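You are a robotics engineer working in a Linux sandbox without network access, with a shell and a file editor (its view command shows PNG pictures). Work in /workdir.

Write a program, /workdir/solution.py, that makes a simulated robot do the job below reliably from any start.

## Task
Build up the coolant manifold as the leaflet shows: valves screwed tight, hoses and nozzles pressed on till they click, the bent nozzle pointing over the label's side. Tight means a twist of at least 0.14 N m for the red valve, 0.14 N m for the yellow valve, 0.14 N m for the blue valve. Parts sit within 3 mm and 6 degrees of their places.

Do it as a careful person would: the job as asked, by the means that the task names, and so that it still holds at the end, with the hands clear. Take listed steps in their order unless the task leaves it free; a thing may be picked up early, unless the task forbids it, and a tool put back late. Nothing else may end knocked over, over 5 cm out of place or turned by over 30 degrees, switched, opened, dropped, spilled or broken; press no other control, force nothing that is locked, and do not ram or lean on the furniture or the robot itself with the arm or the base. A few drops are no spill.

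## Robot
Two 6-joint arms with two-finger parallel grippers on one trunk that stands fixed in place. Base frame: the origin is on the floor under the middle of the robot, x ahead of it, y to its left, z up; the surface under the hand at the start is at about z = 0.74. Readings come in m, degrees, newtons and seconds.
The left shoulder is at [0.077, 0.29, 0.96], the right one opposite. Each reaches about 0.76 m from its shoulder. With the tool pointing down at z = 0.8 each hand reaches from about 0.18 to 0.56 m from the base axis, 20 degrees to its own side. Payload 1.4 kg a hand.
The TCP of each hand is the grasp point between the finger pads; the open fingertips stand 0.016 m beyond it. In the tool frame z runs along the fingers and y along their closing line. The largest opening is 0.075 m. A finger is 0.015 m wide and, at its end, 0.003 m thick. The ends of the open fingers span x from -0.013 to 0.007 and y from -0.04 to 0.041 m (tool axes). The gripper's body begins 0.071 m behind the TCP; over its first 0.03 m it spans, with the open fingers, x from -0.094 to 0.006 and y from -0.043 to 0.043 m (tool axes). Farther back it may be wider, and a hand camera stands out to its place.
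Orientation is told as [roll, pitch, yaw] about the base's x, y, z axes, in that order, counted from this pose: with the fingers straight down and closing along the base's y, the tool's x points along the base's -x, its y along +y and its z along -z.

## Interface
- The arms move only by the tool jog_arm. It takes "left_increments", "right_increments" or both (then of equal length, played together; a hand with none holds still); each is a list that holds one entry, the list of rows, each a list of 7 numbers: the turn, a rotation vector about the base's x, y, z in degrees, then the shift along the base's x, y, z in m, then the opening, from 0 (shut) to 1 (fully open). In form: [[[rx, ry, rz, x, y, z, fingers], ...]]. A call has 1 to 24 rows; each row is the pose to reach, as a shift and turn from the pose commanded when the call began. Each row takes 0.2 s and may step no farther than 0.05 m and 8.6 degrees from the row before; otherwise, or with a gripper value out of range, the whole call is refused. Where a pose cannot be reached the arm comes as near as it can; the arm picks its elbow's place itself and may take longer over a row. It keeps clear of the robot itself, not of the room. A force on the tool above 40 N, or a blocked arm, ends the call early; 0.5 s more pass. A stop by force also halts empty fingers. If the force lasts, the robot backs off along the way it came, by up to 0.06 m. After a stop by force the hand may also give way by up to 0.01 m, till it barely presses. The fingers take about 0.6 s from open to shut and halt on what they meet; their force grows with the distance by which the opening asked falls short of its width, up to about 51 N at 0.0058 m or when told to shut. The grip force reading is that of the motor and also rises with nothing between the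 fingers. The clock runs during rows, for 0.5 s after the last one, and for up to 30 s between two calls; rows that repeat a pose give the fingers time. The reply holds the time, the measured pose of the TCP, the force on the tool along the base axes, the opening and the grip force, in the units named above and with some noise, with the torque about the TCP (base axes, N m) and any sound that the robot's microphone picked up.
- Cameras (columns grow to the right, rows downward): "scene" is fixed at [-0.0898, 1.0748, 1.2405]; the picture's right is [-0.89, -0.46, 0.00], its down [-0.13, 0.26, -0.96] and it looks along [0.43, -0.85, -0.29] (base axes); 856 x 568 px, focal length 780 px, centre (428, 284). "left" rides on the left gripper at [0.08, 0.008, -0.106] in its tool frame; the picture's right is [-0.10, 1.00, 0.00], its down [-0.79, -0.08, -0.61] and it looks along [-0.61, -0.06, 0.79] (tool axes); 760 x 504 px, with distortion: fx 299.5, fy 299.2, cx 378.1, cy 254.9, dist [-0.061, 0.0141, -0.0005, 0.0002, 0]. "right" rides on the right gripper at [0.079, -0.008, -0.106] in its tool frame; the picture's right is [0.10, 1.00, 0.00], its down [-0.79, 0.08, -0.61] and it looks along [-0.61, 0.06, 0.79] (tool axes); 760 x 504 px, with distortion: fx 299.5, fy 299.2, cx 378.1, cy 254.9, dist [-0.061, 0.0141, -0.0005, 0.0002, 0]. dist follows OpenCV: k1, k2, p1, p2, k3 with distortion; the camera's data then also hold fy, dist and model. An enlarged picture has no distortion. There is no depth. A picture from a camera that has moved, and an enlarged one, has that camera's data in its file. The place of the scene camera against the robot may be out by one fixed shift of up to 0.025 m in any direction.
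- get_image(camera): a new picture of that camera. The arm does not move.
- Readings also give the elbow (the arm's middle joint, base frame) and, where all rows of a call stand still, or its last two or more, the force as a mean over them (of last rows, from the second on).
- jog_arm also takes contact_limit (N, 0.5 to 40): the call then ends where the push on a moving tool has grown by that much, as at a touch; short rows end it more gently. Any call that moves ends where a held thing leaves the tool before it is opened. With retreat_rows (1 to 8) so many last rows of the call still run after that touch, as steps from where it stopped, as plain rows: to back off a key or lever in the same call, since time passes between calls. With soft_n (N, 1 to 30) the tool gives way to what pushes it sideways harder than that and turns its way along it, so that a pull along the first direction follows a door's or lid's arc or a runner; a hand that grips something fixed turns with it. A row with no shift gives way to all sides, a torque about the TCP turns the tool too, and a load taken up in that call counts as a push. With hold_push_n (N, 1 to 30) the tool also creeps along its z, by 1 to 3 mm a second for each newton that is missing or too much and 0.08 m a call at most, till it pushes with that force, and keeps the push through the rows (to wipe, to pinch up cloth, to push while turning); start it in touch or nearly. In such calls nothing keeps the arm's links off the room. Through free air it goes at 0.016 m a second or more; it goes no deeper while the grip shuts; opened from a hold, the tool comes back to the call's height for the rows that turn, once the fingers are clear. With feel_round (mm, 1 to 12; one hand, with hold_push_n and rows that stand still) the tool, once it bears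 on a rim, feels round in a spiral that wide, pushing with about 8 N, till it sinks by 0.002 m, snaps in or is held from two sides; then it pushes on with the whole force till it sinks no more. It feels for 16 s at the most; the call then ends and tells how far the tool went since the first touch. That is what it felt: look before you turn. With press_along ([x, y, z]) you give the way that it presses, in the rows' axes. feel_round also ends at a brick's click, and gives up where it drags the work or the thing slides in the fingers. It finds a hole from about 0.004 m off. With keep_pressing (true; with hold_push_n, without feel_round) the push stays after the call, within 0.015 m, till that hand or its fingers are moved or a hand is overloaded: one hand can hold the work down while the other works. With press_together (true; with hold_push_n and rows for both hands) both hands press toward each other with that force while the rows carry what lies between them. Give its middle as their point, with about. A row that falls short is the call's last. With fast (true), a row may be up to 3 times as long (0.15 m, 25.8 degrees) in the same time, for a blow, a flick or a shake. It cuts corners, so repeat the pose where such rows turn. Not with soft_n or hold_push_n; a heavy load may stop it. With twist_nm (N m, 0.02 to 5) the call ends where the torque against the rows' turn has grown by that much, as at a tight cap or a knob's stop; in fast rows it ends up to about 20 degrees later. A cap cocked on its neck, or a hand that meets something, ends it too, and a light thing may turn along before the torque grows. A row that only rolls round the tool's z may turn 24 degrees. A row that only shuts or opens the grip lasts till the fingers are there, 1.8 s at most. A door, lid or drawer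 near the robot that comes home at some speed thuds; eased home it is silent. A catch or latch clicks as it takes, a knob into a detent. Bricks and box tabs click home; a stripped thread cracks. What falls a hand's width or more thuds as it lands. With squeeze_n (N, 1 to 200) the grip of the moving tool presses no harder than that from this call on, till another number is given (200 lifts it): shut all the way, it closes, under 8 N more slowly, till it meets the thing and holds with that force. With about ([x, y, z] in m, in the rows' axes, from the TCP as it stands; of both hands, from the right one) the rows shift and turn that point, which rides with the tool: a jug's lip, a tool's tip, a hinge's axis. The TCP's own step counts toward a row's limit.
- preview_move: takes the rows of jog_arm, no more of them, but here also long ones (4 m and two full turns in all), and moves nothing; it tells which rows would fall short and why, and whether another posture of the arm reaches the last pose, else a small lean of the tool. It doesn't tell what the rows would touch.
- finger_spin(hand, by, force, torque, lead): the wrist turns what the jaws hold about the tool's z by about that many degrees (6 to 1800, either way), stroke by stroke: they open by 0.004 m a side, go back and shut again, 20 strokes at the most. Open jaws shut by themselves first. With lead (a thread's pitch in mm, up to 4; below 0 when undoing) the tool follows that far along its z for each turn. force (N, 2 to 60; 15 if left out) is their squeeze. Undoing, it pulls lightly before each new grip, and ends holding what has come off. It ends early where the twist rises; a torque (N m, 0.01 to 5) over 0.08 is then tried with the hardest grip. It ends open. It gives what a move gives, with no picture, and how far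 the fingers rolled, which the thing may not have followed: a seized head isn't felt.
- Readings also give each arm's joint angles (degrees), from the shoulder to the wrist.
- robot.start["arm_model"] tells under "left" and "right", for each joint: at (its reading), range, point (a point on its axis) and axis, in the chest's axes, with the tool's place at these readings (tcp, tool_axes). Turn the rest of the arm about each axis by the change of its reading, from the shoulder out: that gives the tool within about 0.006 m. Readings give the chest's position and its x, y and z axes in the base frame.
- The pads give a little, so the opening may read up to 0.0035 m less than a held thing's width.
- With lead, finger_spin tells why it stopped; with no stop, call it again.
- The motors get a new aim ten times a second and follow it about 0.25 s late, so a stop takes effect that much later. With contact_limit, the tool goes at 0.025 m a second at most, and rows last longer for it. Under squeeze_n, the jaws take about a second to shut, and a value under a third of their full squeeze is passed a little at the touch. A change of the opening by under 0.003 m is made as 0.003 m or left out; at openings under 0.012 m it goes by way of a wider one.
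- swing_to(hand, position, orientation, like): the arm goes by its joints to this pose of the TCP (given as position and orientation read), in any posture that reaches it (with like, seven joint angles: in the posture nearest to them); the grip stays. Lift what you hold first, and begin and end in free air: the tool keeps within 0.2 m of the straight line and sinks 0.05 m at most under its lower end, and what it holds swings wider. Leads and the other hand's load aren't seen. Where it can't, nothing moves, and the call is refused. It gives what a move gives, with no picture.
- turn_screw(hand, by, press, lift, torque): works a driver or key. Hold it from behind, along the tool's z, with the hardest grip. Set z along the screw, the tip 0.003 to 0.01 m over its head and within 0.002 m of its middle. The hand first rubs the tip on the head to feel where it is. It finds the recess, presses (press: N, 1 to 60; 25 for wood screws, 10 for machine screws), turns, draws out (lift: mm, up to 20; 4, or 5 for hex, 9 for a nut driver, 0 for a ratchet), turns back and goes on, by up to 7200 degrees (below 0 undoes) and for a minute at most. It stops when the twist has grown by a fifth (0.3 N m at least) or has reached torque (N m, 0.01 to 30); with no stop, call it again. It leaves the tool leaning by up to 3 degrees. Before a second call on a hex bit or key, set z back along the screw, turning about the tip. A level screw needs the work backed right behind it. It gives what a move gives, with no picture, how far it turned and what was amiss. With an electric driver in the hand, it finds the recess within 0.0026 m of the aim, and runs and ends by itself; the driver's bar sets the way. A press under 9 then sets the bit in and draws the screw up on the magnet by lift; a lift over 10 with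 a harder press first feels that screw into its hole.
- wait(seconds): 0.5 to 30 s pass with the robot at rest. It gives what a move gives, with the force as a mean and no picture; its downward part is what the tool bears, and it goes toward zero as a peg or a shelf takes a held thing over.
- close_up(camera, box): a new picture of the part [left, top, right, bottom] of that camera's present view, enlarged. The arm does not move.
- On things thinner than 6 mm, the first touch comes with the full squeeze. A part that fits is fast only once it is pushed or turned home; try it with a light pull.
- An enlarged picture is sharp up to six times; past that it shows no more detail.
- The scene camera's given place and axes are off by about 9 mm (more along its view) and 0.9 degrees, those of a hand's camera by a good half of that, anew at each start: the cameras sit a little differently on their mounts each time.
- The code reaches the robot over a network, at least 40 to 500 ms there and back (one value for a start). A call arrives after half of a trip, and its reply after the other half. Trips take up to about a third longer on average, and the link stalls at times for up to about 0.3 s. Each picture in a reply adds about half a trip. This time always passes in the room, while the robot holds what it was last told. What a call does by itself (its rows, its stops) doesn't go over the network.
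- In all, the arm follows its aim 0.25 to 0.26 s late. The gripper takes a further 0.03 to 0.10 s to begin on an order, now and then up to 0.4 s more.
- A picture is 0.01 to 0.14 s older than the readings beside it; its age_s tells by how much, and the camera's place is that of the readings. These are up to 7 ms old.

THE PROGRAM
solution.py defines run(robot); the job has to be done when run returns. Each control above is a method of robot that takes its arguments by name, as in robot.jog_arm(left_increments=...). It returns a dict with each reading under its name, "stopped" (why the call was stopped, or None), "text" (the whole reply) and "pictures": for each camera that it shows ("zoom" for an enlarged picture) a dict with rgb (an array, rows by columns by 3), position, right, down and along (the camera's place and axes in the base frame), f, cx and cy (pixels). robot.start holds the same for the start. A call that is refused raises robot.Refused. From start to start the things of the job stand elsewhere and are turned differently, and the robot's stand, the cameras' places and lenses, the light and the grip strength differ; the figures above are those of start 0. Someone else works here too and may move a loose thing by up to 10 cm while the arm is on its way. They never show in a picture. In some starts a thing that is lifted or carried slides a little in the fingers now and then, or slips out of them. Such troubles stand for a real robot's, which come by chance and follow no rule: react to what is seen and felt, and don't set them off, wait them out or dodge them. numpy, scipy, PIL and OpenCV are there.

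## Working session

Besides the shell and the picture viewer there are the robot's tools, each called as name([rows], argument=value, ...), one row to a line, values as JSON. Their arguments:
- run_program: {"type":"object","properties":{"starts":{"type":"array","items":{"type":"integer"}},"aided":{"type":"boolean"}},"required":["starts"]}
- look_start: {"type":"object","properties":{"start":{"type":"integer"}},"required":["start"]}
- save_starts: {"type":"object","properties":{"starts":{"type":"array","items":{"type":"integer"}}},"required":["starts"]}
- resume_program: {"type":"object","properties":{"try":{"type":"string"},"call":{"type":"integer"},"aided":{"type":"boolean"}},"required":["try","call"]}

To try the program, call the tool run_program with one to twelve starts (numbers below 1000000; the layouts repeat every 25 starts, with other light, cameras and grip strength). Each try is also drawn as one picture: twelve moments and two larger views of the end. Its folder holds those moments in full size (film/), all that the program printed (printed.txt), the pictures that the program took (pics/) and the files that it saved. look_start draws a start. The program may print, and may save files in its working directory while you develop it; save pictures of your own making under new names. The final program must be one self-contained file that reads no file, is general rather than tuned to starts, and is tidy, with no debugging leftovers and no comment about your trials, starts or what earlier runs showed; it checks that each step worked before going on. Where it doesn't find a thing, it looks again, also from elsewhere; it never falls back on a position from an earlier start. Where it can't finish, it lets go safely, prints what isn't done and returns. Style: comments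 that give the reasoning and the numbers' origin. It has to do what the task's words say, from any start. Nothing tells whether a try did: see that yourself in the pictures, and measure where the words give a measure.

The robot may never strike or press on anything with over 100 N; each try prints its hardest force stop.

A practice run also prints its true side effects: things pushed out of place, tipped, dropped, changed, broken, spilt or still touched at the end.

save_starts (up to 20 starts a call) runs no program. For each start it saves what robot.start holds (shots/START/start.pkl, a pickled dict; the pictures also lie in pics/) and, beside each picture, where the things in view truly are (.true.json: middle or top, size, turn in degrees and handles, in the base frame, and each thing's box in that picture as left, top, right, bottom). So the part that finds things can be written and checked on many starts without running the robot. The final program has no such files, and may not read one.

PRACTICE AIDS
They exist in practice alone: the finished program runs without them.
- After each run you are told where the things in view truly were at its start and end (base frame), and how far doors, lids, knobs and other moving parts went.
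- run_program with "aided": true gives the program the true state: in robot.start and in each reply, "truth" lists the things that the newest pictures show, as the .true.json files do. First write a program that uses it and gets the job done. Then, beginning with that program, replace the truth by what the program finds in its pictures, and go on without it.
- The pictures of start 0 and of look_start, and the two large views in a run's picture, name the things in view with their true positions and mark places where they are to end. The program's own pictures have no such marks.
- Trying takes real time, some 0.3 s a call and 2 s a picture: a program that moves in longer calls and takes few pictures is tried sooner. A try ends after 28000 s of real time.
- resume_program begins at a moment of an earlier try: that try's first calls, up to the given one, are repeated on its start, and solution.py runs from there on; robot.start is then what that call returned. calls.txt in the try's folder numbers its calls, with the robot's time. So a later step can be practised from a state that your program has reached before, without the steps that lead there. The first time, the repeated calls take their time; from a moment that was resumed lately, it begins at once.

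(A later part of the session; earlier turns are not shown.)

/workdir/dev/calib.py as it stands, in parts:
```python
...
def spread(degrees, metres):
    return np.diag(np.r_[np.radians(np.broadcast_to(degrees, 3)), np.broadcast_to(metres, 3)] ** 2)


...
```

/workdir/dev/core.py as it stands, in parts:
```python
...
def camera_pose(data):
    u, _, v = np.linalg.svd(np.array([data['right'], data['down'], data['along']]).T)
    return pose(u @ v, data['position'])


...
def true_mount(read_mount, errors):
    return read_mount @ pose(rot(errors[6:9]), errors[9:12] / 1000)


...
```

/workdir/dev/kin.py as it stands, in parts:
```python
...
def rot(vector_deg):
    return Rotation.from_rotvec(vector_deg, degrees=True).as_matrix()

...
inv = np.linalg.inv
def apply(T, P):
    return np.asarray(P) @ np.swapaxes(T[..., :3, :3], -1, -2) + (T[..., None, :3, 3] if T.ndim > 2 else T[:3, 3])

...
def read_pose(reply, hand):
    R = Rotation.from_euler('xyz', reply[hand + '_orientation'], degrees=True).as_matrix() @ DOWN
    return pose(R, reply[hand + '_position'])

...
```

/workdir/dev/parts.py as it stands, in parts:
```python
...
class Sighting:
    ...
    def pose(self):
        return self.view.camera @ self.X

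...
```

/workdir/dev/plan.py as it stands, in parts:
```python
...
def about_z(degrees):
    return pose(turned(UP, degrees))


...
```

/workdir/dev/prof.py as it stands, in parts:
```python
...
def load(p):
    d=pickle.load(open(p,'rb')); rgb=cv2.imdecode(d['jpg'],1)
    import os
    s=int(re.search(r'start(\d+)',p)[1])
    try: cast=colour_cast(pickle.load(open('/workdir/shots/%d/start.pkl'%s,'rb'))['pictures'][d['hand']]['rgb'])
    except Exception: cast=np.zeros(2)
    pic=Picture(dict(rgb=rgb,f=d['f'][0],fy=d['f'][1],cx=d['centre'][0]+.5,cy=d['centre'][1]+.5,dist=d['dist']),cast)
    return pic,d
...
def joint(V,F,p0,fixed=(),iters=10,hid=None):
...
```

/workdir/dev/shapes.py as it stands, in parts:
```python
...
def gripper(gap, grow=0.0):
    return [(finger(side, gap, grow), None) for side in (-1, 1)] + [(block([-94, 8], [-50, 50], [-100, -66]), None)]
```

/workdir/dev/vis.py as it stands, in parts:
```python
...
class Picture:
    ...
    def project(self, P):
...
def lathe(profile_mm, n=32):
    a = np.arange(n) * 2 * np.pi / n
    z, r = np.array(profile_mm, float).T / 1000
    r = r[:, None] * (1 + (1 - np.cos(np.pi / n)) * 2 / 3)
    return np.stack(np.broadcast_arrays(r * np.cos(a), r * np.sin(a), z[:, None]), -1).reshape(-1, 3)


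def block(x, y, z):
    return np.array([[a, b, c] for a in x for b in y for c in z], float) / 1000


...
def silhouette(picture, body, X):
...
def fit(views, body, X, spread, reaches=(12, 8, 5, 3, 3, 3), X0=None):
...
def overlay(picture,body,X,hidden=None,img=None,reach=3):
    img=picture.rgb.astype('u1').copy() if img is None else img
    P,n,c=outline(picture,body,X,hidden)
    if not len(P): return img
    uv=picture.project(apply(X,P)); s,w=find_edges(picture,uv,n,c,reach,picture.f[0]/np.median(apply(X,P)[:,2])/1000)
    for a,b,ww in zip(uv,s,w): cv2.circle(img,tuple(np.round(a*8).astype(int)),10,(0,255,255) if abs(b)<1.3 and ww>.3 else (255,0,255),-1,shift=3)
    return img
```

View /tmp/m.png

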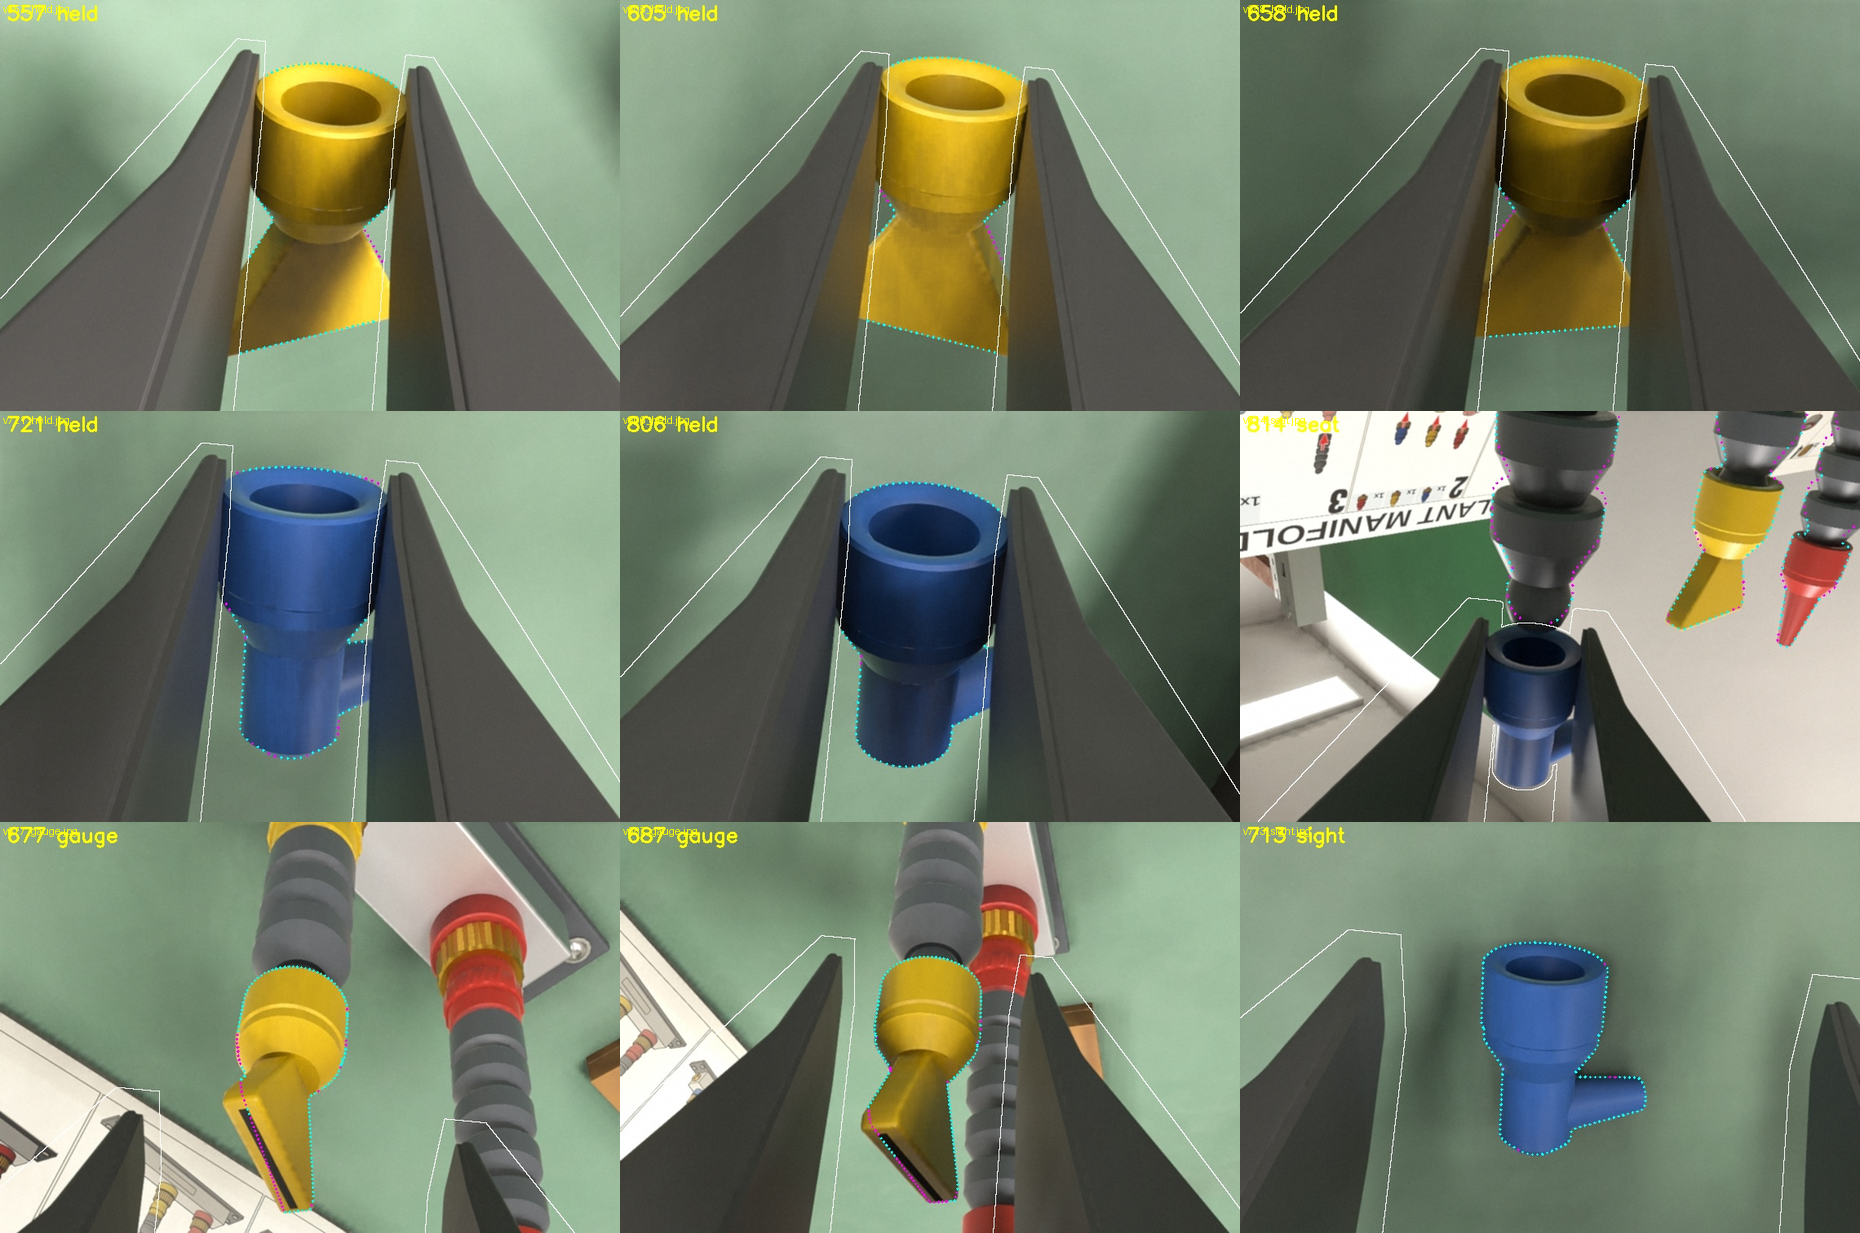

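```bash
cd /workdir/dev; cat prof.py; ls ../runs/045_start11/d*.pkl | sed 's/.*\///' | tr '\n' ' '
```

```text
import sys,glob,re; sys.path.insert(0,'/workdir/dev')
from job import *
np.set_printoptions(precision=2,suppress=True,linewidth=200)
def load(p):
    d=pickle.load(open(p,'rb')); rgb=cv2.imdecode(d['jpg'],1)
    import os
    s=int(re.search(r'start(\d+)',p)[1])
    try: cast=colour_cast(pickle.load(open('/workdir/shots/%d/start.pkl'%s,'rb'))['pictures'][d['hand']]['rgb'])
    except Exception: cast=np.zeros(2)
    pic=Picture(dict(rgb=rgb,f=d['f'][0],fy=d['f'][1],cx=d['centre'][0]+.5,cy=d['centre'][1]+.5,dist=d['dist']),cast)
    return pic,d
def firsts(pattern,name):
    out=[]
    for r in sorted(glob.glob(pattern)):
        prev=''
        for l in open(r+'/out.txt'):
            if 'put '+name in l and 'held' in prev: out.append(r+'/d%03d_held.pkl'%int(prev[1:].split()[0]))
            prev=l
    return out
def sides(pic,X,zs,r0):
    """radius seen at these heights, on both sides (exact for a silhouette of a cylinder of that radius; cones approx via outline)"""
    pass
def joint(V,F,p0,fixed=(),iters=10,hid=None):
    p=dict(p0); K=[k for k in p if k not in fixed]
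    for it in range(iters):
        body=F(p); H=np.eye(len(K))/1.0**2*.2; g=H@np.array([p0[k]-p[k] for k in K]); res=[]
        for v in V:
            pic,X,h=v[:3]
            P,nrm,col=outline(pic,body,X,h); uv=pic.project(apply(X,P))
            J,sh,w=edge_terms(pic,body,X,h,6 if it<3 else 3)
            import scipy.ndimage as ni
            def sd(b):
                S=4; m=np.zeros((pic.size[1]*S,pic.size[0]*S),'u1'); hs=[cv2.convexHull(pic.project(apply(X,x)).astype('f')) for x,c in b if c]
                return np.array([max(cv2.pointPolygonTest(hh,(float(a),float(c)),True) for hh in hs) for a,c in uv])
            d0=sd(body); Js=np.stack([(sd(F({**p,k:p[k]+.05}))-d0)/.05 for k in K],1)
            w=w/(1+(sh/(3 if it<3 else 1.))**2)**2
            A=(J.T*w)@J+inv(spread([6,6,.01 if len(v)<4 else 10],.01)); B=(J.T*w)@Js
            H+=(Js.T*w)@Js-B.T@np.linalg.solve(A,B); g+=(Js.T*w)@sh-B.T@np.linalg.solve(A,(J.T*w)@sh)
            res.append((A,B,(J.T*w)@sh,np.mean(np.abs(sh)<1.3)))
        d=np.linalg.solve(H,g)
        for k,x in zip(K,d): p[k]+=x
        for v,(A,B,b,_) in zip(V,res): v[1]=nudge(v[1],np.linalg.solve(A,b-B@d))
    print({k:round(float(p[k]),2) for k in p}); print('sd',dict(zip(K,np.sqrt(np.diag(inv(H))).round(2).tolist())),'share',np.round([r[3] for r in res],2))
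    return p
if __name__=='__main__':
    files=firsts('/workdir/runs/043_*','jet')
    V=[]
    for f in files[:30:2]:
        pic,d=load(f); V.append([pic,d['items'][0],None])
    X0=[v[1].copy() for v in V]
    def jet(p): return [(lathe([(0,p['r0']),(p['z0'],11),(p['z1'],11)]),'red'),(lathe([(p['z1'],p['r1']),(p['z2'],p['r1']),(p['z3'],p['r3'])]),'red'),(lathe([(p['z3'],p['r4']),(45,p['r5'])]),'red')]
    p=joint(V,jet,dict(r0=10.3,z0=.7,z1=12.1,r1=10.5,z2=15,z3=21,r3=6.5,r4=6.5,r5=2.7))
    for v,x in zip(V,X0): print(1000*departure(x,v[1]), round(1000*(v[1][2,3]-x[2,3]),1))
    cv2.imwrite('/tmp/m.png',np.hstack([(overlay(v[0],jet(p),v[1],None,(255*(v[0].rgb/255)**.5).astype('u1')))[:,180:580,::-1] for v in V[:12:3]]))
d508_sight.pkl d515_held.pkl d520_held.pkl d520_seat.pkl d523_held.pkl d523_seat.pkl d528_seat.pkl d533_gauge.pkl d533_seat.pkl d537_gauge.pkl d537_seat.pkl d548_sight.pkl d550_sight.pkl d557_held.pkl d561_held.pkl d561_seat.pkl d565_held.pkl d565_seat.pkl d570_seat.pkl d575_gauge.pkl d575_seat.pkl d577_search.pkl d579_search.pkl d581_sight.pkl d599_sight.pkl d605_held.pkl d608_held.pkl d608_seat.pkl d612_held.pkl d612_seat.pkl d617_seat.pkl d623_gauge.pkl d623_seat.pkl d625_search.pkl d627_search.pkl d630_sight.pkl d650_sight.pkl d658_held.pkl d662_held.pkl d662_seat.pkl d666_held.pkl d666_seat.pkl d672_seat.pkl d677_gauge.pkl d677_seat.pkl d680_gauge.pkl d680_seat.pkl d687_gauge.pkl d687_seat.pkl d698_sight.pkl d713_sight.pkl d721_held.pkl d725_held.pkl d725_seat.pkl d728_held.pkl d728_seat.pkl d737_seat.pkl d742_held.pkl d742_seat.pkl d749_seat.pkl d758_gauge.pkl d758_seat.pkl d760_search.pkl d762_search.pkl d764_sight.pkl d775_sight.pkl d779_sight.pkl d797_sight.pkl d799_sight.pkl d806_held.pkl d810_held.pkl d810_seat.pkl d814_held.pkl d814_seat.pkl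 d821_seat.pkl d827_gauge.pkl d827_seat.pkl d829_search.pkl d831_search.pkl d835_search.pkl d841_search.pkl d845_search.pkl d847_search.pkl d852_search.pkl d854_search.pkl d856_search.pkl d858_search.pkl d860_search.pkl d864_search.pkl 
```

```bash
cd /workdir/dev; cat > /tmp/crop.py <<'E'
import sys; sys.path.insert(0,'/workdir/dev')
from prof import *
R='/workdir/runs/045_start11/'
ims=[]
for n in '548_sight 550_sight 581_sight 599_sight 630_sight 650_sight 677_gauge 680_gauge 687_gauge 698_sight 713_sight 764_sight 775_sight 779_sight 797_sight'.split():
    pic,d=load(R+'d%s.pkl'%n); X=d['items'][0]; c=pic.project(apply(X,[0,0,.021])); r=int(0.03*pic.f[0]/apply(X,[0,0,.021])[2])
    im=cv2.getRectSubPix(pic.rgb,(2*r,2*r),(float(c[0]),float(c[1]))); ims.append(cv2.resize(255*(im/255)**.8,(380,380),interpolation=cv2.INTER_CUBIC).clip(0,255).astype('u1')[...,::-1])
cv2.imwrite('/tmp/m.png',np.vstack([np.hstack(ims[k:k+5]) for k in (0,5,10)]))
E
python3 /tmp/crop.py
```

```text
(no output)
```

View /tmp/m.png

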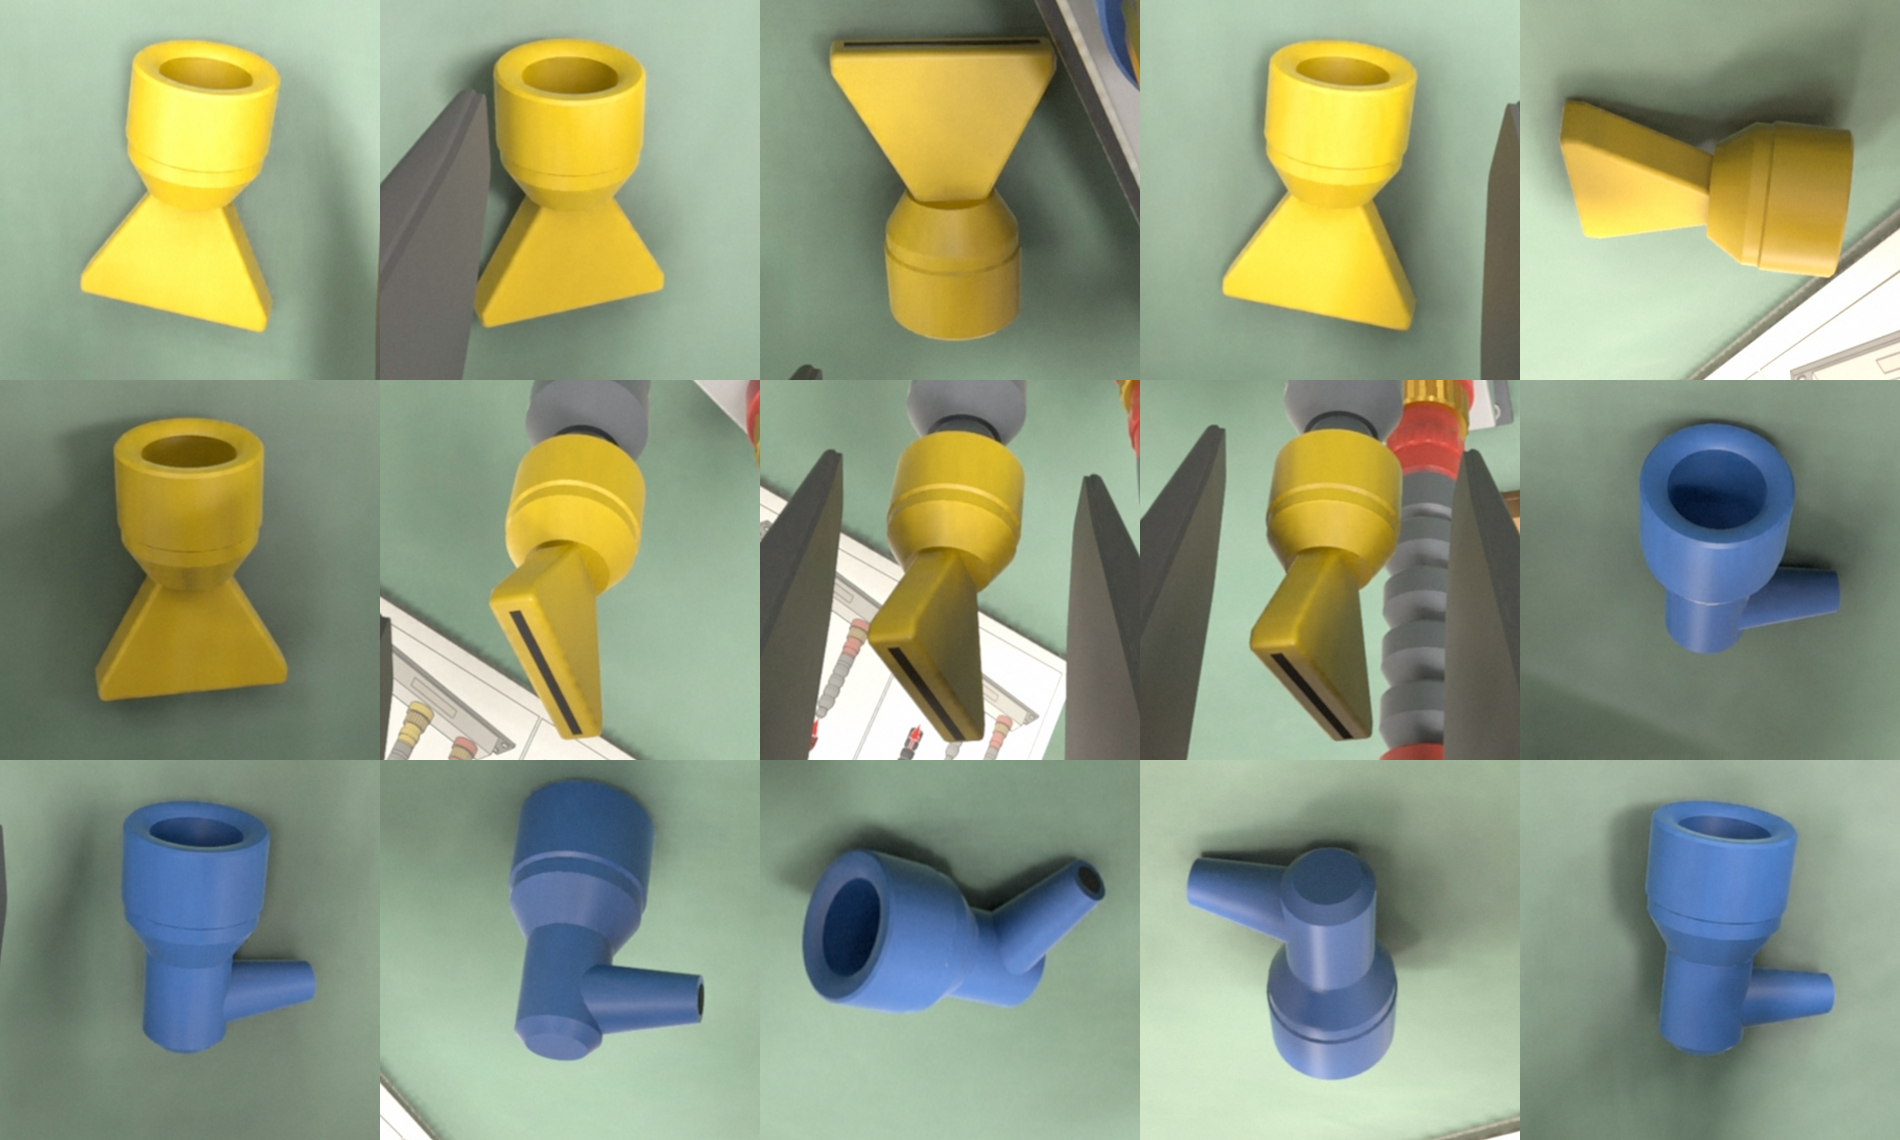

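```bash
cd /workdir/dev; cat > /tmp/fitn.py <<'E'
import sys; sys.path.insert(0,'/workdir/dev')
from prof import *
R='/workdir/runs/045_start11/'
def views(names):
    V=[]
    for n in names.split():
        pic,d=load(R+'d%s.pkl'%n); st=pickle.load(open('/workdir/shots/11/start.pkl','rb')); h=d['hand']
        mount=true_mount(inv(read_pose(st,h))@camera_pose(st['pictures'][h]),d['errors'])
        V.append([pic,d['items'][0],silhouette(pic,gripper(d['gap'],1.0),inv(mount)),1])
    return V
sock=lambda p,c:[(lathe([(0,10.3),(.7,11),(12.1,11)]),c),(lathe([(12.1,10.45),(p['z2'],10.45),(p['z3'],p['r3'])]),c)]
def fan(p): return sock(p,'yellow')+[(np.vstack([block([-p['t0'],p['t0']],[-p['w0'],p['w0']],[20.8]),block([-p['t1'],p['t1']],[-p['w1'],p['w1']],[p['h1'],p['h2']-.6]),block([-p['t1']+.6,p['t1']-.6],[-p['w1']+.6,p['w1']-.6],[p['h2']])]),'yellow')]
def bent(p): return sock(p,'blue')+[(lathe([(p['z3'],p['r4']),(p['z5'],p['r4']),(p['z6'],p['r6'])]),'blue'),(apply(pose(rot([0,-90,0]),[0,0,p['zs']/1000]),lathe([(3,p['s0']),(p['ls'],p['s1'])])),'blue')]
out=[]
for names,F,p0 in (('548_sight 550_sight 581_sight 599_sight 630_sight 650_sight 677_gauge 680_gauge 687_gauge 557_held 605_held 658_held',fan,dict(z2=15,z3=20.8,r3=6.5,t0=3.6,w0=5.5,t1=3.6,w1=16,h1=39.5,h2=43)),
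                   ('698_sight 713_sight 764_sight 775_sight 779_sight 797_sight 799_sight 721_held 806_held',bent,dict(z2=15,z3=20.8,r3=6.8,r4=6.6,z5=35.5,z6=38,r6=4.5,zs=29.5,s0=5.5,ls=21.8,s1=3.3))):
    V=views(names)
    for v in V:
        v[1]=max((fit([(v[0],v[2])],F(p0),v[1]@about_z(a),spread(8,.005),(20,12,8,5,3,3)) for a in (0,-8,8)),key=lambda t:t[2])[0]
    p=joint(V,F,p0)
    for v in V[:9:1]:
        pic,X=v[:2]; c=pic.project(apply(X,[0,0,.021])); r=int(0.03*pic.f[0]/apply(X,[0,0,.021])[2])
        out.append(cv2.resize(cv2.getRectSubPix(overlay(pic,F(p),X,v[2]),(2*r,2*r),(float(c[0]),float(c[1]))),(320,320))[...,::-1])
cv2.imwrite('/tmp/m.png',np.vstack([np.hstack(out[k:k+6]) for k in (0,6,12)]))
E
python3 /tmp/fitn.py
```

```text
{'z2': 14.94, 'z3': 20.74, 'r3': 6.89, 't0': 3.11, 'w0': 5.37, 't1': 3.27, 'w1': 15.73, 'h1': 39.67, 'h2': 42.4}
sd {'z2': 0.06, 'z3': 0.09, 'r3': 0.06, 't0': 0.04, 'w0': 0.04, 't1': 0.04, 'w1': 0.04, 'h1': 0.1, 'h2': 0.06} share [0.98 0.98 0.91 0.98 0.87 0.98 0.94 0.88 0.94 0.91 1.   0.91]
{'z2': 15.03, 'z3': 20.68, 'r3': 6.99, 'r4': 6.85, 'z5': 35.58, 'z6': 37.89, 'r6': 4.42, 'zs': 29.56, 's0': 5.56, 'ls': 21.63, 's1': 3.41}
sd {'z2': 0.08, 'z3': 1.59, 'r3': 0.96, 'r4': 0.02, 'z5': 0.07, 'z6': 0.13, 'r6': 0.17, 'zs': 0.07, 's0': 0.04, 'ls': 0.05, 's1': 0.03} share [0.93 0.99 0.82 0.95 0.95 0.96 0.98 0.89 1.  ]
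```

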